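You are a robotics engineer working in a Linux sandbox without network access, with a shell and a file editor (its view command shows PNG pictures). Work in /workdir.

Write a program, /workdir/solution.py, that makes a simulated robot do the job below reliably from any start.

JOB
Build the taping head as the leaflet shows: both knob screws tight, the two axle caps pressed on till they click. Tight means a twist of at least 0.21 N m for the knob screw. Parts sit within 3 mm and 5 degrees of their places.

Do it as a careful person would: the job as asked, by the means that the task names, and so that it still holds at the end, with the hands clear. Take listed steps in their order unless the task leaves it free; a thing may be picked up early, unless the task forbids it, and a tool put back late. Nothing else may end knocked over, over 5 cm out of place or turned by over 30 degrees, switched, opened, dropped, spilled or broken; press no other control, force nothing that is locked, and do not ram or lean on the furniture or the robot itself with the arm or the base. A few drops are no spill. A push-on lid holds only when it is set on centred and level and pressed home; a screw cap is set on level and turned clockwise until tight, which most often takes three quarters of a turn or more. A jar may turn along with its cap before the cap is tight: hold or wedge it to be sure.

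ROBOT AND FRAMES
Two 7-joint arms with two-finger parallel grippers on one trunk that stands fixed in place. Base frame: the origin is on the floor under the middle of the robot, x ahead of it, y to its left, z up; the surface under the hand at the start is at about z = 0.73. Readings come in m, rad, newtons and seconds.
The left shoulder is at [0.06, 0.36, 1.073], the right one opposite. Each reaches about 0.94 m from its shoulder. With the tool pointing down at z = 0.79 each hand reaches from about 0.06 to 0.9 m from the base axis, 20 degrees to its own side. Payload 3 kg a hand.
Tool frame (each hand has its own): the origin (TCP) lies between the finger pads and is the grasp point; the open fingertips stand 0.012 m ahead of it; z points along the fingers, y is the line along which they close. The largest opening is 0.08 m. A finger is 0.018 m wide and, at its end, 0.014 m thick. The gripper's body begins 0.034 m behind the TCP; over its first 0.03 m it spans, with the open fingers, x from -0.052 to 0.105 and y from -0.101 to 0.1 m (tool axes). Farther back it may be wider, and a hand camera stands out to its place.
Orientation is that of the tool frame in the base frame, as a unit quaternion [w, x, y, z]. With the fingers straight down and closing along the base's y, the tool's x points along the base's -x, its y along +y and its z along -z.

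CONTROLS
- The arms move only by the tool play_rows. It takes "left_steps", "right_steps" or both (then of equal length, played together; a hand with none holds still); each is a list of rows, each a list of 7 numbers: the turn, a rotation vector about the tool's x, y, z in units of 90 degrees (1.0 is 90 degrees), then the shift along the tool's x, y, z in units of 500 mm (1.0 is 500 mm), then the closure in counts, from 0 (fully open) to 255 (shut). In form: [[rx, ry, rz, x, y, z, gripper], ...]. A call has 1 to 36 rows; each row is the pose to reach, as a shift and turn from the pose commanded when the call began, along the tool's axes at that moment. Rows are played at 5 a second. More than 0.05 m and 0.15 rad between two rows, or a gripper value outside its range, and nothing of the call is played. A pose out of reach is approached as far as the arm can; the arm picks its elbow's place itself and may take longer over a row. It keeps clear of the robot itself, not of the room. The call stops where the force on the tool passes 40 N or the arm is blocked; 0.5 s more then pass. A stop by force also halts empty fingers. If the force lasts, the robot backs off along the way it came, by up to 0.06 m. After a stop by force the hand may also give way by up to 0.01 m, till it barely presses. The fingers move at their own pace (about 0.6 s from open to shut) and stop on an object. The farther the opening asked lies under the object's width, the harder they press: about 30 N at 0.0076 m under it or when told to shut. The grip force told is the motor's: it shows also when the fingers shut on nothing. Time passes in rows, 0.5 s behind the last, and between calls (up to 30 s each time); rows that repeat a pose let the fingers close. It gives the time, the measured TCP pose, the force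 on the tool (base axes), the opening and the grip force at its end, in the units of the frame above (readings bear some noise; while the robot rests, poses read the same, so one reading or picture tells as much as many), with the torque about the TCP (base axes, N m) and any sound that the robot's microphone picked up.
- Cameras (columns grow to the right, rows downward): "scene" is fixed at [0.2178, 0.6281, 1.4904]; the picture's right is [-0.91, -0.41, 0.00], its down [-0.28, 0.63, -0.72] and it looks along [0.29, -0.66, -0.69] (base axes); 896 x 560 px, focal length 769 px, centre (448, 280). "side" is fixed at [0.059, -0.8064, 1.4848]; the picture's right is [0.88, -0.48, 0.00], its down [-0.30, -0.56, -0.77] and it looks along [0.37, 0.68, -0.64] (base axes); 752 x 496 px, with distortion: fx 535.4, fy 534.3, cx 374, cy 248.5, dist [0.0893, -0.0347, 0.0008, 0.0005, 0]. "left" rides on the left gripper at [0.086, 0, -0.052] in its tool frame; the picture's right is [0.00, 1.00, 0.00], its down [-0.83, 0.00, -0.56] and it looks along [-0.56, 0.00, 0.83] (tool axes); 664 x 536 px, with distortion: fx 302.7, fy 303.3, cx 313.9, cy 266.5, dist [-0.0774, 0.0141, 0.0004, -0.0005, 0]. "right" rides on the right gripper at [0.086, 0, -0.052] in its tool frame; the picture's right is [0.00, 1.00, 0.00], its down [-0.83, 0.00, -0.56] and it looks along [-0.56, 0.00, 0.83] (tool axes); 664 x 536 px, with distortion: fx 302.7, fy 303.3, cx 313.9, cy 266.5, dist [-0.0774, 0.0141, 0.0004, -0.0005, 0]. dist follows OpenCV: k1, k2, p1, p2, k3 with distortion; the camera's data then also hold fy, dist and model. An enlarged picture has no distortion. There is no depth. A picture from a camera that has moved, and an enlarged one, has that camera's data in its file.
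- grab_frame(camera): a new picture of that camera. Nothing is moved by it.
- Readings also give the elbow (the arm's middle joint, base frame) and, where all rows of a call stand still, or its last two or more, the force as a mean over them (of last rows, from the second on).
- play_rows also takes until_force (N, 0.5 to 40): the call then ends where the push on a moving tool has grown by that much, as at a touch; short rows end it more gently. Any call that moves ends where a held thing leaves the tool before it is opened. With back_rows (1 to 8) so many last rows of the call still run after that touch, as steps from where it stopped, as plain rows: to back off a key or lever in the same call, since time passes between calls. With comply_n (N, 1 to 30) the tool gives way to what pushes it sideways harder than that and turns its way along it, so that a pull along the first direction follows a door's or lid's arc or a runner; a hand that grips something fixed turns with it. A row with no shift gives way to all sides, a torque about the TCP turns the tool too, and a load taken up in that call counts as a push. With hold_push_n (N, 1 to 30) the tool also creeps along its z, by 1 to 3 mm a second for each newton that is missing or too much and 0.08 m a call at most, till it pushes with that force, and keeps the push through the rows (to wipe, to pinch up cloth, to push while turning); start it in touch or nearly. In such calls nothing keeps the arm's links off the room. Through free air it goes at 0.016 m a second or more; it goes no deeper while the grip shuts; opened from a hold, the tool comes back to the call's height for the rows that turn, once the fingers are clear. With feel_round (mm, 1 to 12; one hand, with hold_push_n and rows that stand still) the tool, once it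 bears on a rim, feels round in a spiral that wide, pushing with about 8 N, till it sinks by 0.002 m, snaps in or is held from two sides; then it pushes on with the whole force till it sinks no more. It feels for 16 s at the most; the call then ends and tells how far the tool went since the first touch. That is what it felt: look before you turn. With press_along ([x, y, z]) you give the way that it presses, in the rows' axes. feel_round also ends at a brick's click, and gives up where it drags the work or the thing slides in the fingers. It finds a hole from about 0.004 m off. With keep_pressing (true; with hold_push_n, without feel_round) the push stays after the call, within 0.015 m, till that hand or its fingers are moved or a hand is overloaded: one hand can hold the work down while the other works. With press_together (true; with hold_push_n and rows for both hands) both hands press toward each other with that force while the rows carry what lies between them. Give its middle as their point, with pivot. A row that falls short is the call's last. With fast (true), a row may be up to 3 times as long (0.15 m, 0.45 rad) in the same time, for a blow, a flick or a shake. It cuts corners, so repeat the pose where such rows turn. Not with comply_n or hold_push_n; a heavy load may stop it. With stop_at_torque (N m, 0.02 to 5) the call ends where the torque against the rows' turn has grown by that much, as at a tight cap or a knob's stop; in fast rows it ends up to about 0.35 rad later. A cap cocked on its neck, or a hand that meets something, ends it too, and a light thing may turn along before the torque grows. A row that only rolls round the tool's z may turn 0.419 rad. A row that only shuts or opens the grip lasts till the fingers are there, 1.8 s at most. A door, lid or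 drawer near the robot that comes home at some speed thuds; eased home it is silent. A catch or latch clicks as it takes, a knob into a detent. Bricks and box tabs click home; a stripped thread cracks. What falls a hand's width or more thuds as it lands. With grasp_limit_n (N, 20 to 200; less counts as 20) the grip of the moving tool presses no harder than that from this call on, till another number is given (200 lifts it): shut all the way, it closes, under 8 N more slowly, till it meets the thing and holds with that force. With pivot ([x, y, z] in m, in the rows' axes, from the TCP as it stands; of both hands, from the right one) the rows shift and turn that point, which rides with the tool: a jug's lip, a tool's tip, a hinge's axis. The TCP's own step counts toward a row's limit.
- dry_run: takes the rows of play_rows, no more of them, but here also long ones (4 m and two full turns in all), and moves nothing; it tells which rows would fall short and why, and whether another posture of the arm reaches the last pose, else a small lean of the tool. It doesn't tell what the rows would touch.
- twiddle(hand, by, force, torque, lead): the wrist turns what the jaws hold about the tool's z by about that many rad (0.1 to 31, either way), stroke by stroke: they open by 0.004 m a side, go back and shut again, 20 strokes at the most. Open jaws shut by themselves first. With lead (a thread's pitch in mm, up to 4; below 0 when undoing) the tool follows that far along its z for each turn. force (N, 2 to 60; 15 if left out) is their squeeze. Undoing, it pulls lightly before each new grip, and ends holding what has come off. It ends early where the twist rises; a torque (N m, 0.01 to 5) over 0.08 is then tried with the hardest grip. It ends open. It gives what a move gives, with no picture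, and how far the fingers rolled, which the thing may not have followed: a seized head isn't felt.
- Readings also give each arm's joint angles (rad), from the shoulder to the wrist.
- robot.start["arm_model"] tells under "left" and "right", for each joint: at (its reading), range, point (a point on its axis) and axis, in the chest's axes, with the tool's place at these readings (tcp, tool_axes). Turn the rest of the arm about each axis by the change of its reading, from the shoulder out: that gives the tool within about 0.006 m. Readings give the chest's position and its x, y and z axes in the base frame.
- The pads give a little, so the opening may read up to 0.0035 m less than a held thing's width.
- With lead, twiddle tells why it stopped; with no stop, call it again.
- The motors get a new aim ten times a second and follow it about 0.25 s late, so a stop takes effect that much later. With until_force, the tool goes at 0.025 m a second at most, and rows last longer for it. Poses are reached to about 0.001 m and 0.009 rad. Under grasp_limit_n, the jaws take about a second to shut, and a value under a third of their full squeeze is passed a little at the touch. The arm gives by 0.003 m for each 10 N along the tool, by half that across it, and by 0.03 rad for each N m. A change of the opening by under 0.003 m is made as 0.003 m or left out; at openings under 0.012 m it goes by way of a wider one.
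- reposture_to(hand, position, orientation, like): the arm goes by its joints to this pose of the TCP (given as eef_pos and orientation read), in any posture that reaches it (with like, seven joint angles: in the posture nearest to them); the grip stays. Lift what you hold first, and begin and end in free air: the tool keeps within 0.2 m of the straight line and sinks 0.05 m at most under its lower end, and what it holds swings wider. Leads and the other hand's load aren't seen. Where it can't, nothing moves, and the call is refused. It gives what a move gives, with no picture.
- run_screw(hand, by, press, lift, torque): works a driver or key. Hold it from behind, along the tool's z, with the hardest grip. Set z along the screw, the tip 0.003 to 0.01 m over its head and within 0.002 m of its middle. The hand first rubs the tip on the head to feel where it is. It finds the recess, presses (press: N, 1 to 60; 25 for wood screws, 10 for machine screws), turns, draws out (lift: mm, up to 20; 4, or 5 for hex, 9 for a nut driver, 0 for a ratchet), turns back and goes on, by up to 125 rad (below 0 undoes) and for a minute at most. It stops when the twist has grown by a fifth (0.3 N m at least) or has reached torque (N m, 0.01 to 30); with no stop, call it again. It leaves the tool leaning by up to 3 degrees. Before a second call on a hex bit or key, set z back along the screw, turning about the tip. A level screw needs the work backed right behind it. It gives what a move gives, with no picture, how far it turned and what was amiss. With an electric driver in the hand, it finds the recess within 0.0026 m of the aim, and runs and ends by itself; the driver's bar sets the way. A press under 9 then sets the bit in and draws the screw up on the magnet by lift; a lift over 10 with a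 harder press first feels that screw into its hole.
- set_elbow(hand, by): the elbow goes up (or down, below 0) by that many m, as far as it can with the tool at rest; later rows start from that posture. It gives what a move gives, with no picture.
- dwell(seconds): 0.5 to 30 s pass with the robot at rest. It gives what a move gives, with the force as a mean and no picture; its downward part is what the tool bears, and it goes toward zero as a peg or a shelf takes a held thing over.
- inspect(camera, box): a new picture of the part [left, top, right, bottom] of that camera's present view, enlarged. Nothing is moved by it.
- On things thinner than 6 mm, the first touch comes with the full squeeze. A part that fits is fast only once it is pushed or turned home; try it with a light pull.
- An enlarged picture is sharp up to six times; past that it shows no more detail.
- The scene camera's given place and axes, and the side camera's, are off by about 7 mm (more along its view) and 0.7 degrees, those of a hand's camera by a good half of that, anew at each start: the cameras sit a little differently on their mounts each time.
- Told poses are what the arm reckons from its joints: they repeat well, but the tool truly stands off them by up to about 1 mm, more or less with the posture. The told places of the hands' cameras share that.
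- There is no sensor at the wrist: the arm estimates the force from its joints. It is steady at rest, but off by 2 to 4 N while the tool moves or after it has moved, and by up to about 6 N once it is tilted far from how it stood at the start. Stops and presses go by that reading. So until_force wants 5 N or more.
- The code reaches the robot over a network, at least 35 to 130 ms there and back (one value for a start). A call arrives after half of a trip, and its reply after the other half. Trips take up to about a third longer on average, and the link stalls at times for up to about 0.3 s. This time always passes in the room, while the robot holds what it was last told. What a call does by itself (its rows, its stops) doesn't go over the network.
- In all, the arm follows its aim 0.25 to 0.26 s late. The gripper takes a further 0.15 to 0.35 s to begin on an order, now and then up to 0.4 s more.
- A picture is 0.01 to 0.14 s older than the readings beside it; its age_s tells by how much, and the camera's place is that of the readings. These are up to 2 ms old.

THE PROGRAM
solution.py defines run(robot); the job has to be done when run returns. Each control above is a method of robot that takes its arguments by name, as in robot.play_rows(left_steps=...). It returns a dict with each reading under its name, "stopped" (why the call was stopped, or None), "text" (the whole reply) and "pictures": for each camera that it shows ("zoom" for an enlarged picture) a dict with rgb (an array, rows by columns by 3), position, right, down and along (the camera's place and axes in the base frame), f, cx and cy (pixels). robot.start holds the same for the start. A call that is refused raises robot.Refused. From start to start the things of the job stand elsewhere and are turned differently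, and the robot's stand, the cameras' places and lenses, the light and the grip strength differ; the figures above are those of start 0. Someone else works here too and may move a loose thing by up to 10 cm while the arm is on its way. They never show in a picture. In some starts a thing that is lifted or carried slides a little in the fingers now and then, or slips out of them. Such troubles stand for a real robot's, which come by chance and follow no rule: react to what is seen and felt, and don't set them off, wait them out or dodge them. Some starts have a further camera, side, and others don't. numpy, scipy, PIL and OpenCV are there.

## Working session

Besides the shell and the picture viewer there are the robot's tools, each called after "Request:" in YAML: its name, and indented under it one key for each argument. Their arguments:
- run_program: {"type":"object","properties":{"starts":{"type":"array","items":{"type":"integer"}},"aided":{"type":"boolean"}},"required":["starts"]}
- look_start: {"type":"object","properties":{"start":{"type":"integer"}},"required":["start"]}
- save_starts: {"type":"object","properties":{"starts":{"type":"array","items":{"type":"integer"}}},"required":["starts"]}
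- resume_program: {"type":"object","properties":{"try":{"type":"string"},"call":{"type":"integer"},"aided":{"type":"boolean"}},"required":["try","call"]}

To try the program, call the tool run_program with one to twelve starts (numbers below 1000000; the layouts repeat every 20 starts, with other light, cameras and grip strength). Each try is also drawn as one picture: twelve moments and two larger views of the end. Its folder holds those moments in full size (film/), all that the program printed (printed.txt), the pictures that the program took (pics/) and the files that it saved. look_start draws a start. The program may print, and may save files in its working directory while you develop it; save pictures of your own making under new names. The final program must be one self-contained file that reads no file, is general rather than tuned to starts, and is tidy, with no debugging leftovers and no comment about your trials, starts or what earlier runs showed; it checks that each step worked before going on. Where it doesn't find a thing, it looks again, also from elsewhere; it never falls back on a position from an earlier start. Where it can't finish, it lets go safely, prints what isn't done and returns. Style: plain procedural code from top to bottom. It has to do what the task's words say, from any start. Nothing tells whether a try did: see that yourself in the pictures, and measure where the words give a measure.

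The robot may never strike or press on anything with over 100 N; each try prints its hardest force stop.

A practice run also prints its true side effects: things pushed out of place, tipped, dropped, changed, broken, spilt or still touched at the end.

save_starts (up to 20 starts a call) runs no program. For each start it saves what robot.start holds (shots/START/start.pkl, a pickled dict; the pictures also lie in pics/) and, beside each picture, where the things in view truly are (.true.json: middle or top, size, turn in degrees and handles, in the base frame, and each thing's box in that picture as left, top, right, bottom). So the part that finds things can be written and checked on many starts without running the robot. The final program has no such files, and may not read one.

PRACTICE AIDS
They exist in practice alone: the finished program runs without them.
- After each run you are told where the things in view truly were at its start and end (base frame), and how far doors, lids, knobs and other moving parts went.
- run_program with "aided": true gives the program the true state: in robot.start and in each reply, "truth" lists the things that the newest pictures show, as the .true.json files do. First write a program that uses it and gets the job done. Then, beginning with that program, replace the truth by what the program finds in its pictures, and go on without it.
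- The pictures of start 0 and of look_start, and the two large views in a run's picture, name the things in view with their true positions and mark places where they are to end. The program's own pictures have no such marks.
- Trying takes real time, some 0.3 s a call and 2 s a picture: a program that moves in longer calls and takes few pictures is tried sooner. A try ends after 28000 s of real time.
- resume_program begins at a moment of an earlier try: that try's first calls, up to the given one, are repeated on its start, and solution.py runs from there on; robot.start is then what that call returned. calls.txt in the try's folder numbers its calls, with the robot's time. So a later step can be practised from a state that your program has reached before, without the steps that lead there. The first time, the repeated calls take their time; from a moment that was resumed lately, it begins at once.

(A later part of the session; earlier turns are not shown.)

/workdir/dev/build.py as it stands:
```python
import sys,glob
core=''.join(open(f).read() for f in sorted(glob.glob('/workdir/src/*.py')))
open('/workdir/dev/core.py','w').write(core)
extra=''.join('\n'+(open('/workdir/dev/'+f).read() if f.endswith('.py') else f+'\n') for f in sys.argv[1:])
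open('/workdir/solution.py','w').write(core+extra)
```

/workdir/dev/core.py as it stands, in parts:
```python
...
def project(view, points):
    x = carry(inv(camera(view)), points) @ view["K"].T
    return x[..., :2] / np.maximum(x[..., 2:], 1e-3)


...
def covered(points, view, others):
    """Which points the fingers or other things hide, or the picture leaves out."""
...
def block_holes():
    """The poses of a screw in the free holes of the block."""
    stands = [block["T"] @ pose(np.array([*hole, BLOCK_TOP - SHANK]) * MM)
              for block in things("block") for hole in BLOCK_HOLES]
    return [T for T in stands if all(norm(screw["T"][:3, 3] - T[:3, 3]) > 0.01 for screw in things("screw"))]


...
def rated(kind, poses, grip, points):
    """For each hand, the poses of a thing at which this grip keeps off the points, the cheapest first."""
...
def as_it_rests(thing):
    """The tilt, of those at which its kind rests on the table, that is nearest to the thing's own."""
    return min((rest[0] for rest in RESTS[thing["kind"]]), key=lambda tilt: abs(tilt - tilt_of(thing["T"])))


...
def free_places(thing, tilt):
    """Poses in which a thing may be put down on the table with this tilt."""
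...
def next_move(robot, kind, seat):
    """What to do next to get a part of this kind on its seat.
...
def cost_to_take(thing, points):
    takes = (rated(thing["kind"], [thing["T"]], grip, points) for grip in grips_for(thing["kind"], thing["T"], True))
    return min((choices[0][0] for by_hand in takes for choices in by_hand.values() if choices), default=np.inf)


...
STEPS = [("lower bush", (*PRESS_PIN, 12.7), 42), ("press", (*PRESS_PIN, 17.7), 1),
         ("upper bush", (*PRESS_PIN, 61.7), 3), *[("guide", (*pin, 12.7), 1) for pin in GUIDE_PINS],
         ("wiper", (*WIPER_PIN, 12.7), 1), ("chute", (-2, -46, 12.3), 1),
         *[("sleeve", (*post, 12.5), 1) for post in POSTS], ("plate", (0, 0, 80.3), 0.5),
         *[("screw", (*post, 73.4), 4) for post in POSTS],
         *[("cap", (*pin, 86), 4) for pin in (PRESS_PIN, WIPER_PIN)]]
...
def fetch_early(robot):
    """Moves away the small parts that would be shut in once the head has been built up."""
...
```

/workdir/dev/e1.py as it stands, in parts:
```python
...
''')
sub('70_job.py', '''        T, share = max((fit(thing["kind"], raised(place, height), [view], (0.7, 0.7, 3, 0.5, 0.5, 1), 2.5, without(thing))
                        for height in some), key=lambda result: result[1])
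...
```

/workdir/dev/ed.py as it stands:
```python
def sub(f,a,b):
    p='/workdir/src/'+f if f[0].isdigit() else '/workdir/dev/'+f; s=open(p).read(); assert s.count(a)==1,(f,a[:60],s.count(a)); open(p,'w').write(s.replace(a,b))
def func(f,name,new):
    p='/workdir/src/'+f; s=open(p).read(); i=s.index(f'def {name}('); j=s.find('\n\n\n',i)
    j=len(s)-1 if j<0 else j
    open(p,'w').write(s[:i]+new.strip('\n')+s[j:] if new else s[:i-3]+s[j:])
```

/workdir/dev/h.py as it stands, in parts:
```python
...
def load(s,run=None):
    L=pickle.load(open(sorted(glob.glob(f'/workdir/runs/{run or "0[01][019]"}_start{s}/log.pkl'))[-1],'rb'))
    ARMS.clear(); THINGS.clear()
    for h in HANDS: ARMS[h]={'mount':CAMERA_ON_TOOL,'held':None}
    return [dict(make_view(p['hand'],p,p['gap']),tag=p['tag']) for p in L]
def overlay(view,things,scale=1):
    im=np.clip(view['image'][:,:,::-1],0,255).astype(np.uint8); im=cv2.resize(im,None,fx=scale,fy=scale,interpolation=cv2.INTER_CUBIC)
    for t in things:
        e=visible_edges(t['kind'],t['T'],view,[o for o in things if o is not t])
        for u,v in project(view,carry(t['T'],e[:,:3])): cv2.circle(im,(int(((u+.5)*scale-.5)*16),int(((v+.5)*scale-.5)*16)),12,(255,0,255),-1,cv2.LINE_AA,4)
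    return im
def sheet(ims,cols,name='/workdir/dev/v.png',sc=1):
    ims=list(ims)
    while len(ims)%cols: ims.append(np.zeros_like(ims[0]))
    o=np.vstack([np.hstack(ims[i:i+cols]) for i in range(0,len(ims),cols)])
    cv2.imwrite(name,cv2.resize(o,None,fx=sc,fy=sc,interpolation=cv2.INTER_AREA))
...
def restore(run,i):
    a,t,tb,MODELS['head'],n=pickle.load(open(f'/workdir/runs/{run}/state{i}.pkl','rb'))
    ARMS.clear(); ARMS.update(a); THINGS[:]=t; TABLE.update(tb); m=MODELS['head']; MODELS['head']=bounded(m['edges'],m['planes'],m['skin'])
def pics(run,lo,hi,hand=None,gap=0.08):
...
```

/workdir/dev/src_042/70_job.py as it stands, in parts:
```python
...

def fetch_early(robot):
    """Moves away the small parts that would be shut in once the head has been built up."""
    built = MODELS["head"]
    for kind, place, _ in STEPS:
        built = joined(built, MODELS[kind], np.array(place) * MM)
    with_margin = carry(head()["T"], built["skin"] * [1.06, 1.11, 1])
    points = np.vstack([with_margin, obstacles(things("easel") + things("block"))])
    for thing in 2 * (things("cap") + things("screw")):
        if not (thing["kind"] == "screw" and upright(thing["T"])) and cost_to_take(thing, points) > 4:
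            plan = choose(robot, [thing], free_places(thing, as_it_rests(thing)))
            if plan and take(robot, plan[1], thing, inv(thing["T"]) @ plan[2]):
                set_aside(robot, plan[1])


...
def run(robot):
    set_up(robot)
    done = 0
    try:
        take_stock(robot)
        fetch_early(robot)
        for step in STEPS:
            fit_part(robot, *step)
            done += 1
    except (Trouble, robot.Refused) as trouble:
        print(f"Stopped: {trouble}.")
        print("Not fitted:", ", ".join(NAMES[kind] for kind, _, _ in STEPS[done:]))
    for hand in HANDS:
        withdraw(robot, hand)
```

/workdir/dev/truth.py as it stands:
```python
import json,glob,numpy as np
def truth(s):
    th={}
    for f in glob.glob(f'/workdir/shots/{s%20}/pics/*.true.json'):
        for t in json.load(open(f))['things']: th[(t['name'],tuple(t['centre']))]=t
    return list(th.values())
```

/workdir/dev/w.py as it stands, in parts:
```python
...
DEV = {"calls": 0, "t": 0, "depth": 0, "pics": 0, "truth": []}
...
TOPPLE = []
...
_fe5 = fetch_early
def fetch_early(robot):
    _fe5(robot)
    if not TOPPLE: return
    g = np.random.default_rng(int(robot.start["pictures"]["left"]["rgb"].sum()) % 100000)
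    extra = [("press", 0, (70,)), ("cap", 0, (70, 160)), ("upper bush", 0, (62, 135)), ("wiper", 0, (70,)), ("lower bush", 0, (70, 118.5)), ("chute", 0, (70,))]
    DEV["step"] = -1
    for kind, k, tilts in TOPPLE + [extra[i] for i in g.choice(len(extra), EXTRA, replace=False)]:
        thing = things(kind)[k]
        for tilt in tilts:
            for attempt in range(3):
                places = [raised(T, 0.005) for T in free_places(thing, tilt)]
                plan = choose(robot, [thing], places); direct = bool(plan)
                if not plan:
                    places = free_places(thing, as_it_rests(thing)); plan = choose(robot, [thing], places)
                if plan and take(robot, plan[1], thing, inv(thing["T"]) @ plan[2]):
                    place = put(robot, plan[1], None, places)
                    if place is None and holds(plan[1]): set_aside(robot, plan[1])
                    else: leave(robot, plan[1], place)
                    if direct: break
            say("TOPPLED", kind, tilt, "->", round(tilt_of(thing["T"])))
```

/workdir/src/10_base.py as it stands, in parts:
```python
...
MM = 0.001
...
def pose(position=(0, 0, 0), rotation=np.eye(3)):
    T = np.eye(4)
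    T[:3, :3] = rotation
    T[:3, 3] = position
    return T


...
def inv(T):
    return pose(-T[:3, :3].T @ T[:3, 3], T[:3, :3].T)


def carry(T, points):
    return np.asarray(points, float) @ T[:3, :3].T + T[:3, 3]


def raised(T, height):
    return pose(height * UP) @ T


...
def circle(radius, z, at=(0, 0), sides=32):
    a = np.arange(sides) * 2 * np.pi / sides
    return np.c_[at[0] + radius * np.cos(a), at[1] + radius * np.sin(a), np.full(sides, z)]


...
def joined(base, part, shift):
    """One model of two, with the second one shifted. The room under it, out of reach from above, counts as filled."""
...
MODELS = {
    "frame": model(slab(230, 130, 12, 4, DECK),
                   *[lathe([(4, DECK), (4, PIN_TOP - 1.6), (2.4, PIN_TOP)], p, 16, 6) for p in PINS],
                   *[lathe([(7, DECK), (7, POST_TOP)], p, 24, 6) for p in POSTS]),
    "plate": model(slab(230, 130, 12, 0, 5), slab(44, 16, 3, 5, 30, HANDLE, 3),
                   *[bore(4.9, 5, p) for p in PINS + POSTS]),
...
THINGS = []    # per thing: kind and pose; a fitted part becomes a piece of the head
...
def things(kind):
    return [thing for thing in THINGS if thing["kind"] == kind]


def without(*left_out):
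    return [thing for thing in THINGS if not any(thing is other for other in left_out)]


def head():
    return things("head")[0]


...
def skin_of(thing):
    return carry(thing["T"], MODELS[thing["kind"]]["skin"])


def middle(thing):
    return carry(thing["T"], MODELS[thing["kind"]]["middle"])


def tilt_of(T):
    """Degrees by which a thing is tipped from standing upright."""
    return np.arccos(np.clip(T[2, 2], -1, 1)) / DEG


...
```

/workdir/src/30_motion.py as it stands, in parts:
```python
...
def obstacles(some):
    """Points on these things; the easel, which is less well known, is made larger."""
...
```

```bash
cd /workdir/dev; cat > t60.py <<'EOF'
from h import *
import sys
core.in_reach=lambda *a: True
core.make_room=lambda *a: None
core.is_parked=lambda h: False
core.rake=lambda *a: False
core.shift_head=lambda *a: False
core.tip_frame=lambda *a: False
def cost(th,hand,tool,goals):
    grip=inv(th['T'])@tool; P=obstacles(without(th))
    a=rated(th['kind'],[th['T']],grip,P)[hand][0][0]; b=rated(th['kind'],goals,grip,P)[hand][0]
    return a+b[0],b[1],grip
def take(robot,hand,thing,grip):
    core.LAST=(thing,grip); return True
def set_aside(robot,hand):
    t,grip=core.LAST
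    goals=block_holes() if t['kind']=='screw' else []
    r=rated(t['kind'],goals,grip,obstacles(without(t)))[hand] if goals else []
    r=r or rated(t['kind'],free_places(t,as_it_rests(t)),grip,obstacles(without(t)))[hand]
    t['T']=r[0][1]; OUT.append('early-'+t['kind'])
core.take=take; core.set_aside=set_aside
seen=set()
for run in sorted(glob.glob('/workdir/runs/0[34][0-9]_start*/state0.pkl'))[::-1]:
    r=run.split('/')[-2]; lay=int(r.split('start')[1])%20
    if lay in seen or lay%2!=int(sys.argv[1]) or r[:3] not in ('034','035','036','040'): continue
    seen.add(lay); restore(r,0); OUT=[]; t0=time.time()
    fetch_early(None)
    for kind,place,stop in STEPS:
        seat=pose(np.array(place)*MM)
        for n in range(5):
            try: th,hand,tool,goals,host=next_move(None,kind,raised(seat,stop*MM))
            except Trouble: OUT.append('FAIL '+kind); th=things(kind)[0]; break
            c,G,grip=cost(th,hand,tool,goals)
            if c>4 or (host is not head() and kind!='screw'): OUT.append(f"{th['kind']}{'' if host is head() else '*'}:{c:.1f}")
            if host is head(): break
            th['T']=G
        MODELS['head']=joined(MODELS['head'],MODELS[kind],seat[:3,3]); THINGS[:]=without(th)
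    print(lay,r,OUT,round(time.time()-t0),flush=True)
EOF
(python t60.py 0 > a.txt 2>&1 &  python t60.py 1 > b.txt 2>&1; wait); cat a.txt b.txt
```

```text
2 040_start182 [] 11
0 040_start180 ['upper bush:4.7'] 11
18 040_start178 ['screw*:5.0', 'screw*:6.4'] 9
16 040_start176 ['screw*:4.9', 'screw*:4.2'] 12
14 040_start174 ['screw*:4.8'] 9
12 040_start172 ['screw*:10.1'] 10
8 035_start148 ['chute:13.2', 'screw*:4.7', 'screw*:4.6'] 10
10 034_start150 [] 10
6 034_start146 [] 9
4 034_start144 ['screw*:4.2'] 10
3 040_start183 ['guide*:0.0'] 15
1 040_start181 ['screw*:8.8'] 10
19 040_start179 ['chute:13.9', 'screw*:6.5', 'screw*:4.9'] 9
17 040_start177 ['screw*:5.9'] 10
15 040_start175 ['upper bush:4.3', 'screw*:4.9'] 9
13 040_start173 ['chute:13.0', 'screw*:4.3'] 10
11 035_start151 ['FAIL screw'] 11
9 035_start149 ['screw*:4.0'] 10
7 035_start147 ['sleeve*:0.4', 'screw*:4.5'] 14
5 035_start145 [] 9
```

```bash
cd /workdir/dev; ls ../runs | grep -E "start(11|31|51|71|91|111|131|151|171)$"; for r in 034_start151 035_start151; do [ -d ../runs/$r ] && grep -E "screw|shift_head|rake|Stopped" ../runs/$r/log.txt | grep -vE "fit |find" | cut -c1-190 | head -24; done; cat > t61.py <<'EOF'
from h import *
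for st in (0,11,12):
    restore('035_start151',st); H=head()
    for t in things('screw'):
        print(st,middle(t),round(tilt_of(t['T'])),carry(inv(H['T']),middle(t)),cost_to_take(t,obstacles(without(t))))
print(things('block')[0]['T'][:3,3],H['T'][:3,3],things('easel')[0]['T'][:3,3])
EOF
python t61.py
```

```text
010_start31
018_start51
023_start111
026_start131
035_start151
036_start171
037_start171
039_start171
[65 94s]  < confirmed = (screw@[ 0.64  -0.148  0.74 ], screw@[ 0.413 -0.127  0.74 ]) cpu0.0
[480 643s] ===== step 11 screw
[482 643s] < next_move = (screw@[ 0.413 -0.127  0.74 ], right, [ 0.4017 -0.13    0.7492]y-166t35.0, ([ 0.5635 -0.373   0.7479]y90t0.0, [ 0.5635 -0.309   0.7479]y90t0.0), block@[ 0.564 -0.341
[482 643s] > take  right screw@[ 0.413 -0.127  0.74 ] [-0.003   0.      0.0322]y-0t30.5
[506 679s]  > look_for  (screw@[ 0.565 -0.309  0.765])
[518 701s]   < confirmed = (screw@[ 0.564 -0.31   0.765]) cpu0.1
[520 701s] < next_move = (screw@[ 0.564 -0.31   0.765], right, [ 0.564  -0.3096  0.7809]y55t0.0, ([ 0.5505 -0.1676  0.8074]y-270t0.2), head@[ 0.502 -0.07   0.787]) cpu0.0
[520 701s] > take  right screw@[ 0.564 -0.31   0.765] [0.    0.    0.033]y0t0.0
[549 890s] > shift_head  cap@[ 0.671 -0.439  0.738]
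[561 915s] < shift_head = True cpu1.3
[561 915s] ===== step 12 screw
[561 915s]  > shift_head  screw@[ 0.64  -0.148  0.74 ]
[561 915s]  < shift_head = False cpu0.0
0 [ 0.64  -0.148  0.74 ] 66 [-0.079 -0.137  0.01 ] inf
0 [ 0.413 -0.127  0.74 ] 65 [-0.057  0.09   0.01 ] 0.31912754257279496
11 [ 0.64  -0.148  0.74 ] 66 [-0.078 -0.138  0.011] 3.9199770974867456
11 [ 0.413 -0.127  0.74 ] 65 [-0.057  0.089  0.01 ] 1.5810927599578504
12 [ 0.64  -0.148  0.74 ] 66 [-0.079 -0.116  0.01 ] inf
[ 0.565 -0.341  0.73 ] [ 0.524 -0.068  0.731] [ 0.772 -0.14   0.859]
```

```bash
cd /workdir/dev; sed -e 's/^seen=set()/seen=set(); RUNS=sys.argv[1:]/' -e "s/^for run in .*/for r in RUNS:/" -e "/r=run.split/d" -e "/if lay in seen/d" -e "s/seen.add(lay); //" -e "s/print(lay,r/print(r/" t60.py > t62.py; python t62.py 026_start131 035_start151 037_start171 039_start171; for r in 037_start171 039_start171 026_start131; do grep -E "screw|shift_head|rake|Stopped" ../runs/$r/log.txt | grep -E "take |next_move|shift|rake" | cut -c1-150 | head -12; echo; done
```

```text
026_start131 ['screw*:4.3', 'FAIL screw'] 11
035_start151 ['FAIL screw'] 10
037_start171 ['screw*:4.3', 'screw*:5.5'] 11
039_start171 ['screw*:4.1'] 11
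[233 321s] < next_move = (screw@[ 0.641 -0.146  0.74 ], right, [ 0.6344 -0.1453  0.75  ]y-27t20.0, ([0.452  0.2484 0.7332]y0t65.5, [0.4542 0.2405 0.73
[233 321s] > take  right screw@[ 0.641 -0.146  0.74 ] [-0.006   0.0005  0.0275]y-186t84.9
[279 389s]  > rake  guide@[ 0.686 -0.2    0.743]
[298 431s]  < rake = True cpu3.9
[298 431s]   > rake  guide@[ 0.667 -0.199  0.742]
[317 474s]   < rake = True cpu4.9
[317 474s]    > rake  guide@[ 0.658 -0.199  0.742]
[336 516s]    < rake = True cpu5.1
[467 720s]  > rake  chute@[0.681 0.055 0.74 ]
[486 760s]  < rake = True cpu3.7
[486 760s]   > rake  chute@[0.647 0.055 0.74 ]
[486 760s]   < rake = False cpu0.1

[259 352s] < next_move = (screw@[ 0.641 -0.146  0.74 ], right, [ 0.634  -0.1448  0.75  ]y-30t20.0, ([0.4525 0.2385 0.7332]y0t65.5, [0.4546 0.2305 0.73
[259 352s] > take  right screw@[ 0.641 -0.146  0.74 ] [-0.006   0.0005  0.0275]y-186t84.9
[265 362s] < next_move = (screw@[ 0.641 -0.146  0.74 ], right, [ 0.6322 -0.1438  0.7504]y-225t0.0, ([0.4525 0.2385 0.7332]y0t65.5, [0.4546 0.2305 0.73
[265 362s] > take  right screw@[ 0.641 -0.146  0.74 ] [-0.0055  0.      0.0295]y-13t65.5
[313 436s]  > rake  guide@[ 0.687 -0.191  0.742]
[333 478s]  < rake = True cpu3.9
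[333 478s]   > rake  guide@[ 0.666 -0.191  0.742]
[353 519s]   < rake = True cpu4.2
[353 519s]    > rake  guide@[ 0.649 -0.191  0.742]
[375 566s]    < rake = True cpu4.1
[502 765s]  > rake  chute@[0.68  0.067 0.74 ]
[522 804s]  < rake = True cpu3.6

[486 663s] < next_move = (screw@[ 0.415 -0.125  0.74 ], right, [ 0.4031 -0.1292  0.7493]y-162t35.0, ([ 0.5652 -0.3719  0.7482]y90t0.0, [ 0.5653 -0.307
[486 663s] > take  right screw@[ 0.415 -0.125  0.74 ] [-0.003   0.      0.0322]y-0t30.5
[523 728s] < next_move = (screw@[ 0.642 -0.146  0.74 ], right, [ 0.6352 -0.144   0.75  ]y1t20.0, ([0.6126 0.2838 0.7332]y0t65.5, [0.6147 0.2759 0.7332
[523 728s] > take  right screw@[ 0.642 -0.146  0.74 ] [-0.006  -0.0005  0.0275]y-174t84.9
[547 761s] < next_move = (screw@[ 0.549 -0.638  0.74 ], right, [ 0.538  -0.6389  0.7497]y5t25.0, ([ 0.5652 -0.3719  0.7482]y90t0.0, [ 0.5653 -0.3079  
[547 761s] > take  right screw@[ 0.549 -0.638  0.74 ] [-0.0038 -0.0001  0.0316]y-179t39.7
[584 816s] < next_move = (screw@[ 0.566 -0.307  0.766], right, [ 0.566  -0.3075  0.7812]y56t0.0, ([ 0.5515 -0.1663  0.808 ]y-270t0.1), head@[ 0.503 -0
[584 816s] > take  right screw@[ 0.566 -0.307  0.766] [-0.     0.     0.033]y0t0.0
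[614 976s] < next_move = (screw@[ 0.39  -0.133  0.747], right, [ 0.3872 -0.1331  0.7467]y-7t25.0, ([0.6313 0.3038 0.7573]y0t80.0, [0.6336 0.2952 0.757
[614 976s] > take  right screw@[ 0.39  -0.133  0.747] [-0.0025 -0.      0.0183]y-180t25.0
[678 1069s] < next_move = (screw@[ 0.32  -0.498  0.744], right, [ 0.3125 -0.4967  0.7495]y-12t15.0, ([0.551  0.2638 0.7438]y0t90.0, [0.5534 0.2551 0.7
[678 1069s] > take  right screw@[ 0.32  -0.498  0.744] [-0.0058 -0.0001  0.0255]y-179t75.1
```

```bash
cd /workdir/dev; python - <<'EOF'
from ed import *
sub('70_job.py','''    built = MODELS["head"]
    for kind''','''    built = MODELS["frame"]
    for kind''')
sub('70_job.py','''    for thing in 2 * (things("cap") + things("screw")):''','''    for thing in things("cap") + things("screw"):''')
sub('70_job.py','''        fetch_early(robot)
        for step in STEPS:
''','''        for step in STEPS:
            fetch_early(robot)
''')
sub('t62.py',"    fetch_early(None)\n    for kind,place,stop in STEPS:\n","    for n_,(kind,place,stop) in enumerate(STEPS):\n        k_=len(OUT); fetch_early(None)\n        if len(OUT)>k_: OUT.append(f'@{n_}')\n")
EOF
python build.py; R=$(ls -d ../runs/0{2[3-9],3[0-9],40}_start*/state0.pkl | awk -F/ '{print $3}' | awk -F_start '!s[$2]++'); echo $R | wc -w; echo $R | tr ' ' '\n' | awk 'NR%2' > ra.txt; echo $R | tr ' ' '\n' | awk 'NR%2==0' > rb.txt; (timeout 560 python t62.py 026_start131 035_start151 $(cat ra.txt) > a.txt 2>&1 & timeout 560 python t62.py 037_start171 039_start171 $(cat rb.txt) > b.txt 2>&1; wait); cat a.txt b.txt | awk '{split($1,a,"start"); print a[2]%20, $0}' | sort -n | sed -e "s/'screw\*:[4-6]\.[0-9]',\? \?//g" | cut -c1-150
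```

```text
76
0 025_start120 ['upper bush:4.5', ] 20
0 034_start140 [] 20
0 037_start160 ['upper bush:4.6', ] 18
1 023_start101 [] 21
1 025_start121 ['screw*:8.9'] 20
1 034_start141 ['screw*:8.9'] 21
2 023_start102 [] 19
2 025_start122 [] 18
2 026_start142 [] 19
3 023_start103 ['guide*:0.0'] 22
3 025_start123 ['guide*:0.0'] 20
3 034_start143 ['guide*:0.0'] 23
4 023_start104 [] 19
4 025_start124 [] 17
4 034_start144 [] 19
5 023_start105 [] 17
5 026_start125 [] 16
5 035_start145 [] 14
6 023_start106 [] 13
6 026_start126 ['early-cap', '@0'] 13
6 034_start146 [] 15
7 023_start107 ['sleeve*:0.4', ] 23
7 026_start127 ['sleeve*:0.4', ] 20
7 035_start147 ['sleeve*:0.4', ] 20
8 023_start108 ['early-cap', '@0', 'chute:13.2', ] 17
8 026_start128 ['chute:13.2', ] 15
8 035_start148 ['chute:13.2', ] 15
9 023_start109 [] 16
9 026_start129 [] 16
9 035_start149 [] 16
10 023_start110 [] 18
10 026_start130 [] 16
10 034_start150 [] 19
11 023_start111 ['early-screw', '@7', ] 20
11 026_start131 ['early-screw', '@7', ] 18
11 026_start131 ['early-screw', '@7', ] 20
11 035_start151 ['early-screw', '@7'] 19
11 035_start151 ['early-screw', '@7'] 20
11 037_start171 [] 19
11 039_start171 [] 19
12 023_start112 ['screw*:8.2'] 19
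12 026_start132 ['screw*:8.3'] 18
12 035_start152 ['screw*:9.3'] 18
13 025_start113 ['chute:13.0', ] 19
13 026_start133 ['chute:13.0', ] 19
14 025_start114 ['early-screw', '@0', ] 30
14 026_start134 ['early-screw', '@0', ] 28
15 025_start115 ['upper bush:4.3', ] 18
15 026_start135 [] 18
16 025_start116 [] 21
16 034_start136 [] 21
17 025_start117 ['early-cap', '@0', ] 19
17 034_start137 [] 19
17 034_start157 [] 19
18 025_start118 [] 18
18 034_start138 [] 20
19 025_start119 ['chute:14.0', ] 19
19 034_start139 ['chute:13.9', ] 18
19 034_start159 ['chute:13.8', ] 17
```

```bash
cd /workdir/dev; python - <<'EOF'
from ed import *
sub('w.py','''    _fe5(robot)
    if not TOPPLE: return
''','''    _fe5(robot)
    if not TOPPLE or DEV.get("step") is not None: return
''')
EOF
awk '/^\[8[6-9][0-9] |^\[9[0-9][0-9] |^\[1[0-9][0-9][0-9] /' ../runs/042_start161/log.txt | grep -vE "dry|fit grip|residual" | tail -45 | cut -c1-230; cat ../runs/042_start161/printed.txt
```

```text
[890 1444s] > put  right head@[ 0.442 -0.011  0.787] ([0.098  0.048  0.0774]y0t0.0)
[895 1448s]   fit measure_thing head share 0.91 n335 d[0.3 0.2 0.2] r[ 0.2 -0.1 -0. ]
[898 1450s]   fit measure_thing head share 0.90 n292 d[ 0.1  0.3 -0.2] r[ 0.1 -0.  -0. ]
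[899 1452s]  < line_up = [0.3923 0.086  0.8075]y-259t0.2 cpu0.7
[900 1455s]  play_rows {'until_force': 10} | stopped in row 9 (right hand): the force on the tool changed by as much as was asked; the commanded pose now lies on the row's line, as far along as the tool got | F [-1.3, -1.6, -0.3] 
[900 1455s]  lowered True [0.  0.2 2.4]
[900 1455s] < put = [0.3923 0.086  0.8075]y-259t0.2 cpu0.8
[901 1520s]  twiddle {'hand': 'right', 'by': 31, 'torque': 0.34, 'lead': 1.25} | fingers rolled: 19.024 / strokes: 7 | F [0.4, -0.8, -1.0] M [0.16, -0.06, -0.04] gap 0.0415 z 0.8405
[902 1578s]  twiddle {'hand': 'right', 'by': 31, 'torque': 0.34, 'lead': 1.25} | fingers rolled: 11.083 / strokes: 6 / stopped: the twist at the wrist rose to the torque asked for | F [-0.7, 1.4, -0.2] M [-0.21, -0.03, -0.08] gap 
[903 1591s]  twiddle {'hand': 'right', 'by': 2, 'torque': 0.34, 'lead': 1.25} | fingers rolled: 0.017 / strokes: 2 / stopped: the twist at the wrist rose to the torque asked for | F [-0.7, 0.5, -0.8] M [0.04, -0.1, 0.01] gap 0.041
[906 1594s]   fit measure_thing head share 0.79 n497 d[-0.5  0.   0.5] r[-0.2  0.2  0.3]
[907 1594s]   fit seated screw share 0.96 n84 d[ 0.1 -0.1 -0.1] r[-0.1  0.1  0. ]
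[907 1594s]  < gap_over = -5.681526879430798e-05 cpu0.4
[907 1594s] < finish = True cpu0.6
[907 1594s] ===== step 13 cap
[909 1594s] < next_move = (cap@[0.599 0.014 0.738], right, [0.598  0.014  0.7458]y-203t10.0, ([0.4307 0.0328 0.8204]y-269t0.1), head@[ 0.442 -0.011  0.788]) cpu0.7
[909 1594s] > take  right cap@[0.599 0.014 0.738] [0.001  0.     0.0159]y0t10.0
[914 1602s]  fit measure_thing cap share 1.00 n91 d[-0.6 -0.7  0. ] r[ 0.   0.  -0.8]
[916 1605s]  fit measure_thing cap share 0.99 n91 d[0.3 0.4 0. ] r[ 0.   0.  -1.5]
[918 1608s]   play_rows {'until_force': 10} |  | F [-1.8, -0.7, 0.0] M [0.16, -0.28, -0.08] gap 0.0293 z 0.7457
[919 1610s]  < grasp = True cpu0.0
[920 1613s] < take = True cpu0.5
[925 1623s] play_rows {'until_force': 10} | the right wrist leant on something, up to 44 N / hardest press of base, trunk or arm so far: 43 N / stopped in row 7 (right hand): the arm was blocked (hand on something outside); the co
[925 1623s] FOREARM right 0.04 LEANT [ 0.6826 -0.1552  0.7723]y27t36.9
[925 1623s] FORCED DROP at foot cap
[926 1625s] FOREARM right 0.04 LEANT [ 0.683  -0.1554  0.7724]y27t36.9
[927 1628s] FOREARM right 0.13 LEANT [ 0.6833 -0.1554  0.8886]y27t36.9
[927 1628s] > look_for  (cap@[ 0.687 -0.157  0.766])
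[936 1642s]  find cap ['[ 0.461 -0.165  0.736] 1.00/1.17 t176', '[ 0.475 -0.166  0.738] 0.36/0.73 t180']
[936 1642s]     truly [([0.695, -0.15, 0.738], 0), ([0.461, -0.163, 0.738], 0)]
[936 1642s]  < confirmed = () cpu0.0
[965 1679s]  find cap ['[ 0.461 -0.165  0.738] 0.67/1.03 t0', '[ 0.461 -0.164  0.735] 0.82/0.98 t177', '[ 0.462 -0.165  0.739] 0.55/0.93 t90', '[ 0.462 -0.165  0.738] 0.51/0.87 t180', '[ 0.46  -0.165  0.735] 0.62/0.81 t95']
[965 1679s]     truly [([0.695, -0.15, 0.738], 0), ([0.461, -0.163, 0.738], 0)]
[965 1679s]  < confirmed = () cpu0.0
[965 1679s]  > tip_frame 
[965 1679s]  < tip_frame = False cpu0.0
[993 1720s]  find cap ['[ 0.461 -0.165  0.738] 0.64/1.01 t0', '[ 0.462 -0.166  0.739] 0.52/0.90 t90', '[ 0.461 -0.164  0.735] 0.70/0.88 t177', '[ 0.462 -0.165  0.738] 0.36/0.74 t180', '[ 0.461 -0.165  0.737] 0.53/0.72 t88']
[993 1720s]     truly [([0.695, -0.15, 0.738], 0), ([0.461, -0.163, 0.738], 0)]
[993 1720s]  < confirmed = () cpu0.0
[993 1720s]  > tip_frame 
[993 1720s]  < tip_frame = False cpu0.0
[1021 1764s]  find cap ['[ 0.461 -0.164  0.738] 0.67/1.05 t0', '[ 0.461 -0.165  0.735] 0.79/0.96 t178', '[ 0.459 -0.164  0.739] 0.49/0.89 t90', '[ 0.459 -0.164  0.738] 0.49/0.86 t180', '[ 0.462 -0.164  0.735] 0.57/0.77 t87']
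[1021 1764s]     truly [([0.695, -0.15, 0.738], 0), ([0.461, -0.163, 0.738], 0)]
[1021 1764s]  < confirmed = () cpu0.0
[1023 1783s] end
Stopped: the axle cap was not found again.
Not fitted: axle cap, axle cap
```

```bash
cd /workdir/dev; cat ../src/25_find.py | sed -n 1,185p; cat > t63.py <<'EOF'
from h import *
restore('042_start161',99); E=things('easel')[0]
c={'kind':'cap','T':pose([0.695,-0.15,0.73])}
print(carry(inv(E['T']),skin_of(c)).min(0),carry(inv(E['T']),skin_of(c)).max(0))
V=pics('042_start161',928,965)
ims=[]
for v in V:
    u=project(v,middle(c)); print(v['n'],v['hand'],u,covered(skin_of(c),v,THINGS).mean())
    if 40<u[0]<620 and 40<u[1]<500:
        im=overlay(v,[E],4); x,y=(u*4).astype(int); ims.append(im[y-160:y+160,x-160:x+160])
sheet(ims,4)
EOF
python t63.py
```

```text
# ------------------------------------------------------------ finding things

HUES = {"red": (4, 12), "orange": (32, 8), "yellow": (46, 6), "green": (139, 25), "blue": (227, 20)}
CELL = 2 * MM
TABLE_AREA = np.array([[0.14, -0.80], [1.10, 0.70]])

# The ways each kind can rest: its tilt, its spin about its own axis, the colour and outline
# of the patch that marks it from above, and in how many ways it may be turned for one such patch.
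RESTS = {
    "head": [(0, 0, "blue", rounded(230, 130, 12, DECK), 2), (0, 0, "black", rounded(44, 16, 3, 110, HANDLE), 2)],
    "block": [(0, 0, "black", rounded(108, 44, 4, BLOCK_TOP), 1)],
    "plate": [(0, 0, "black", rounded(44, 16, 3, 30, HANDLE), 2)],
    "press": [(0, 0, "black", circle(24, 57), 1), (90, 0, "black", rounded(57, 48, 1, 24), 4)],
    "wiper": [(0, 0, "red", circle(17, 66), 1), (90, 0, "red", rounded(66, 34, 1, 17), 1)],
    "chute": [(0, 0, "green", rounded(58, 18, 4, 66), 2), (90, 0, "green", rounded(66, 18, 4, 55), 2),
              *[(90, spin, "green", rounded(66, 58, 1, 12), 4) for spin in (90, -90)]],
    "sleeve": [(0, 0, "dark", circle(7.5, 67), 1), (90, 0, "light", rounded(66, 12, 1, 20), 1)],
    "guide": [(0, 0, "dark", circle(4.5, 65), 1), (90, 0, "light", rounded(66, 22, 1, 14), 1)],
    "upper bush": [(0, 0, "orange", circle(15, 18), 1), (61.5, 0, "orange", circle(12, 12), 8),
                   (180, 0, "orange", circle(15, 5), 1)],
    "lower bush": [(0, 0, "orange", circle(15, 5), 1), (118.5, 0, "orange", circle(12, 12), 8),
                   (180, 0, "orange", circle(15, 18), 1)],
    "screw": [(65.5, 0, "red", circle(13, 16, (9, 0)), 8), (90, 0, "red", circle(12, 14, (11, 0)), 8),
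              (180, 0, "red", circle(14, 10), 1)],
    "cap": [(0, 0, "yellow", circle(9, 12), 1), (90, 0, "yellow", circle(9, 9), 8),
            (180, 0, "yellow", circle(9, 12), 1)],
}


def resting(kind, tilt, position, yaw, spin=0, level=TABLE_Z):
    """Pose of a thing that rests on a level face with this tilt."""
    shape, R = MODELS[kind], turn("YZ", [tilt * DEG, spin * DEG])
    shift = -R[:, 2] * shape["middle"][2]
    shift[2] = -(shape["edges"][:, :3] @ R[2]).min() if tilt else 0
    return pose([*position[:2], level], turn("z", yaw)) @ pose(shift, R)


def leaning_plate(tilt, spin):
    """How the plate rests with one edge on the table and the other on something else."""
    handle = carry(resting("plate", tilt, (0, 0), 0, spin, 0), rounded(44, 16, 3, 30, HANDLE) * MM) / MM
    return tilt, spin, "black", handle, 2


LEANING_PLATE = [leaning_plate(tilt, spin) for tilts, spins in (((12, 24), (0, 180)), ((16, 32, 48), (90, -90)))
                 for tilt in tilts for spin in spins]


def colour_map(view, colour):
    """How much each pixel has the colour, judged against the table's grey."""
    if "hsv" not in view:
        pixels = view["image"][:340:4, ::4].reshape(-1, 3)
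        order = np.argsort(pixels.sum(1))
        grey = np.median(pixels[order[len(order) // 2:len(order) * 4 // 5]], axis=0)
        view["hsv"] = cv2.split(cv2.cvtColor(view["image"] / np.maximum(grey, 1), cv2.COLOR_RGB2HSV))
    hue, saturation, value = view["hsv"]
    vivid = np.clip((saturation - 0.25) / 0.2, 0, 1)
    if colour == "black":
        return np.clip((0.72 - value) / 0.27, 0, 1) * (1 - vivid)
    if colour == "dark":
        return np.clip(1.2 - value, 0, 1) * (1 - 0.5 * vivid)
    if colour == "light":
        return np.clip((value - 0.8) / 0.4, 0, 1) * (1 - vivid)
    if colour == "print":
        lines = cv2.morphologyEx(value, cv2.MORPH_BLACKHAT, np.ones((7, 7), np.uint8)) > 0.06
        return np.minimum(3 * cv2.blur(lines.astype(np.float32), (9, 9)), 1) * (1 - vivid)
    centre, width = HUES[colour]
    return vivid * np.exp(-(((hue - centre + 180) % 360 - 180) / width) ** 4)


def plan_view(views, colour, height, area, others):
    """Map of a colour on a level plane, as the mean over the views that see each cell."""
    size = tuple(int(n) for n in (area[1] - area[0]) / CELL)
    x, y = np.meshgrid(*(np.linspace(a, b, n // 3) for a, b, n in zip(*area, size)))
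    grid = np.c_[x.ravel(), y.ravel(), np.full(x.size, height)]
    plane = np.array([[CELL, 0, area[0, 0]], [0, CELL, area[0, 1]], [0, 0, height], [0, 0, 1]])
    total = weights = np.zeros(size[::-1], np.float32)
    for view in views:
        seen = ~covered(grid, view, others) / norm(grid - camera(view)[:3, 3]) ** 2
        weight = cv2.resize(seen.reshape(x.shape).astype(np.float32), size)
        warp = view["K"] @ inv(camera(view))[:3] @ plane
        total = total + weight * cv2.warpPerspective(colour_map(view, colour), warp, size,
                                                     flags=cv2.INTER_LINEAR | cv2.WARP_INVERSE_MAP)
        weights = weights + weight
    return total / np.maximum(weights, 3)


def disc(radius):
    return cv2.getStructuringElement(cv2.MORPH_ELLIPSE, (2 * radius + 1,) * 2)


def template(outline, yaw):
    """Weights that reward a colour inside an outline and punish it just outside."""
    corners = (outline * MM @ turn("z", yaw).T)[:, :2] / CELL
    rim = int(np.clip(np.abs(corners).max() / 8, 3, 12))
    half = int(np.abs(corners).max()) + rim + 2
    inside = cv2.fillConvexPoly(np.zeros((2 * half + 1,) * 2, np.uint8), np.int32((corners + half) * 16), 1, shift=4)
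    around = cv2.dilate(inside, disc(rim)) - inside
    return np.float32(inside / inside.sum() - around / around.sum())


def guesses(kind, rest, views, level, area, others, count):
    """The places where the patch of a resting thing shows best: its match, and poses to try."""
    tilt, spin, colour, outline, ways = rest
    centre = outline.mean(0)
    radii = norm(outline - centre)
    plan = plan_view(views, colour, level + centre[2] * MM, area, others)
    if colour == "dark":
        plan = cv2.morphologyEx(plan, cv2.MORPH_TOPHAT, disc(int(radii.max() * MM / CELL) + 3))
    yaws = np.arange(0, np.pi, min(15 * DEG, 6 / radii.max())) if np.ptp(radii) > 0.1 else [0.0]
    best, which = np.zeros_like(plan), np.zeros(plan.shape, int)
    for k, yaw in enumerate(yaws):
        match = cv2.filter2D(plan, -1, template(outline - centre, yaw), borderType=cv2.BORDER_CONSTANT)
        best, which = np.maximum(best, match), np.where(match > best, k, which)
    for _ in range(count):
        _, match, _, cell = cv2.minMaxLoc(best)
        if match < (0.35 if colour in HUES else 0.2):
            return
        turns = yaws[which[cell[::-1]]] + np.arange(ways) * 2 * np.pi / ways
        patch = area[0] + CELL * np.array(cell)
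        yield match, [resting(kind, tilt, patch - (turn("z", a) @ centre)[:2] * MM, a, spin, level) for a in turns]
        cv2.circle(best, cell, int(radii.max() * MM / CELL) + 4, 0, -1)


def best_views(views, point, count=4):
    """The views that show a point from nearest by."""
    seeing = [v for v in views if not covered(point[None], v, [])[0]]
    return sorted(seeing, key=lambda v: norm(camera(v)[:3, 3] - point))[:count]


def is_loose(thing):
    """Whether what seems to be a thing is neither behind the easel nor a part that has been fitted already."""
    for easel in things("easel"):
        _, across, out = carry(inv(easel["T"]), middle(thing))
        if out < 0 and abs(across) < 0.206:
            return False
    for built in things("head"):
        core = carry(inv(built["T"]), 0.6 * skin_of(thing) + 0.4 * middle(thing))
        fitted = MODELS["head"]["planes"][len(MODELS["frame"]["planes"]):]
        if sum((core @ planes[:, :3].T < planes[:, 3]).all(1).mean() for planes in fitted) > 0.3:
            return False
    return True


def floors(others, area):
    """Where a thing may have come to rest, as level and area: the table, and the flat tops of other things."""
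    tops = {"block": [BLOCK_TOP], "plate": [5], "head": [PLATE_TOP] if is_covered() else [DECK, POST_TOP, PIN_TOP]}
    found = [(TABLE_Z, area)]
    for thing in others:
        points = skin_of(thing)[:, :2]
        if (points.max(0) > area[0]).all() and (points.min(0) < area[1]).all():
            bounds = np.array([points.min(0) - 0.03, points.max(0) + 0.03])
            found += [(TABLE_Z + top * MM, bounds) for top in tops.get(thing["kind"], ())]
    return found


def block_holes():
    """The poses of a screw in the free holes of the block."""
    stands = [block["T"] @ pose(np.array([*hole, BLOCK_TOP - SHANK]) * MM)
              for block in things("block") for hole in BLOCK_HOLES]
    return [T for T in stands if all(norm(screw["T"][:3, 3] - T[:3, 3]) > 0.01 for screw in things("screw"))]


def find(kind, views, others, area=TABLE_AREA, fallen=False):
    """What the views show that may be a thing of this kind, the clearest first.

    A fallen thing may rest in any way, on something else too, or lean.
    """
    rests, places, patches = RESTS[kind][:1], [(TABLE_Z, area)], []
    manners = [((8, 8, 0.15, 0.1, 0.1, 20), 6, 0)]
    if kind == "head":
        rests = [RESTS[kind][is_covered()]]
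    elif fallen:
        rests, places = RESTS[kind], floors(others, area)
        patches = [(0.8, [T]) for T in block_holes() if kind == "screw"]
        manners.append(((10, 10, 10, 20, 20, 20), 10, 0.2))
        for rest in LEANING_PLATE if kind == "plate" else []:
            patches += guesses(kind, rest, views, TABLE_Z, area, others, 8)
    for rest, (level, area) in itertools.product(rests, places):
        patches += guesses(kind, rest, views, level, area, others, 12 if level == TABLE_Z else 2)
    found = []
    for (match, starts), (freedom, reach, handicap) in itertools.product(patches, manners):
        near = best_views(views, carry(starts[0], MODELS[kind]["middle"]))
        T, share = clearest(fit(kind, start, near, freedom, reach, others) for start in starts)
[-0.148 -0.091 -0.018] [-0.127 -0.074  0.004]
929 right [551.732 196.25 ] 0.8314606741573034
932 right [283.405 364.532] 0.8314606741573034
935 right [57.099 99.097] 0.8314606741573034
944 right [288.213 416.083] 0.8089887640449438
```

View /workdir/dev/v.png

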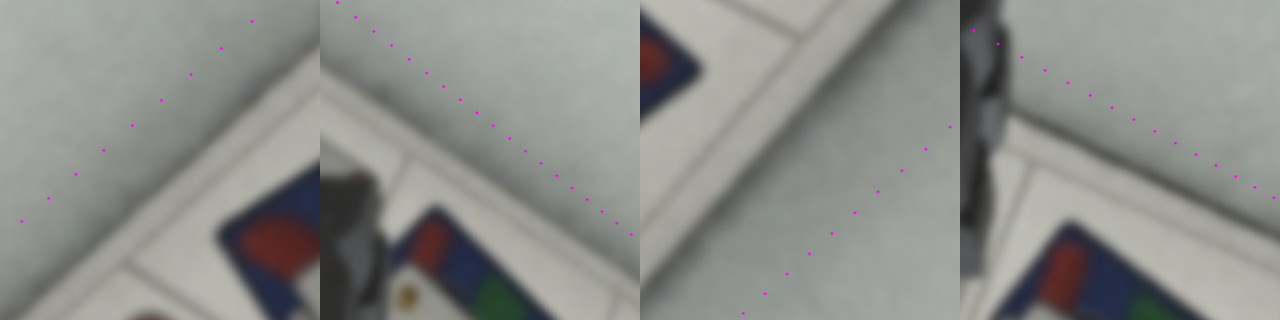

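```bash
cd /workdir/dev; cat >> t63.py <<'EOF'
ims=[]
for v in V[:3]+[x for x in V if x['n']==944]:
    im=overlay(v,[E],1); u=project(v,middle(c)); cv2.circle(im,tuple(u.astype(int)),20,(0,0,255),1); ims.append(im)
sheet(ims,2)
EOF
python t63.py >/dev/null
```

```text
(no output)
```

View /workdir/dev/v.png

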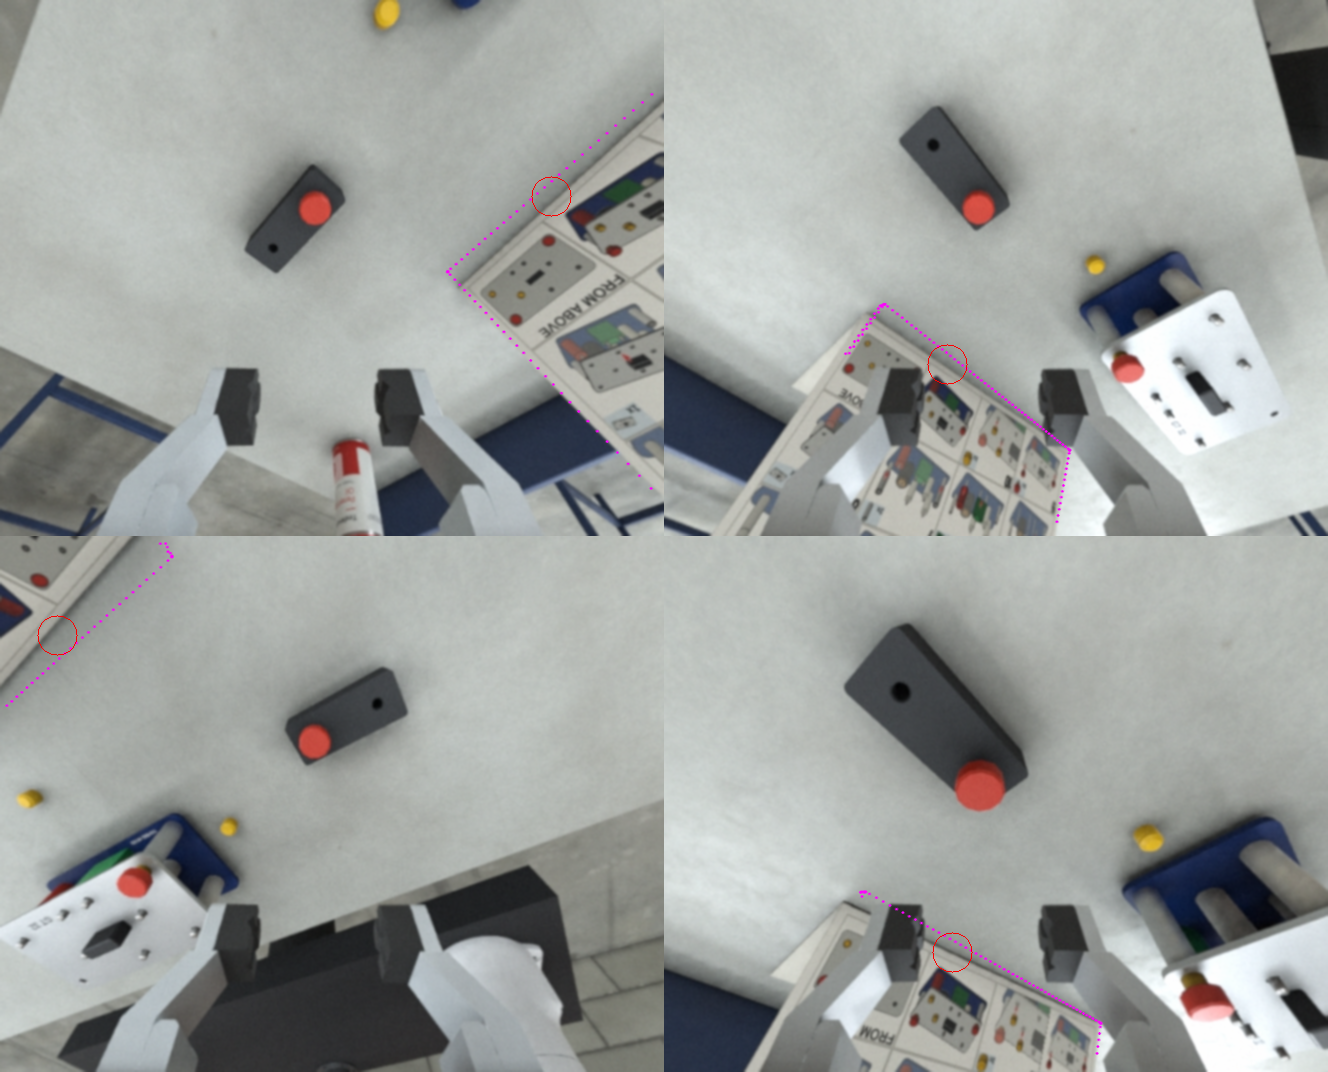

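```bash
cd /workdir/dev; cat > t64.py <<'EOF'
from h import *
restore('042_start161',99); E=things('easel')[0]
kind,V,a,A,H,tr=pickle.load(open('/workdir/runs/042_start161/find936.pkl','rb'))
c={'kind':'cap','T':pose([0.695,-0.15,0.73])}
ims=[]
for v in V:
    im=overlay(v,[E],1); u=project(v,middle(c)); cv2.circle(im,tuple(u.astype(int)),20,(0,0,255),1); ims.append(im)
sheet(ims,3)
EOF
python t64.py; sed -n '/^def covered/,/^def /p' ../src/20_vision.py; sed -n '185,195p' ../src/25_find.py
```

```text
def covered(points, view, others):
    """Which points the fingers or other things hide, or the picture leaves out."""
    eye = camera(view)[:3, 3]
    uv = project(view, points)
    hidden = ((uv < 6) | (uv > np.array(view["image"].shape[1::-1]) - 7)).any(1)
    boxes = [np.c_[np.vstack([-np.eye(3), np.eye(3)]), np.r_[-low, high]]
             for low, high in hand_boxes(view["opening"])[:7]]
    back = inv(view["tool"])
    hidden |= behind(carry(back, points), carry(back, eye), boxes, -0.5 * MM)
    rays = unit(points - eye)
    held, as_held = view.get("load", (None, None))
    for thing in (as_held if other is held else other for other in others):
        shape, back = MODELS[thing["kind"]], inv(thing["T"])
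        near = np.nonzero(~hidden & (norm(np.cross(rays, middle(thing) - eye)) < shape["radius"]))[0]
        if len(near):
            hidden[near] = behind(carry(back, points[near]), carry(back, eye), shape["planes"], -0.2 * MM)
    return hidden


def visible_edges(kind, T, view, others):
        T, share = clearest(fit(kind, start, near, freedom, reach, others) for start in starts)
        found.append({"kind": kind, "T": T, "share": share, "score": share + match - handicap})
    found = [thing for thing in found if thing["share"] > 0.3 and thing["score"] > 0.7 and is_loose(thing)]
    return sorted(found, key=lambda thing: -thing["score"])


def find_easel(views):
    """The leaflet's board: the place where there is print on it and none just beside it."""
    rim = [((x, side * 206), (0, side)) for x in range(-130, 60, 20) for side in (-1, 1)]
    rim += [((-146, y), (-1, 0)) for y in range(-190, 191, 20)]
    gaps = (-45, -22, -2, 14, 30, 50)
```

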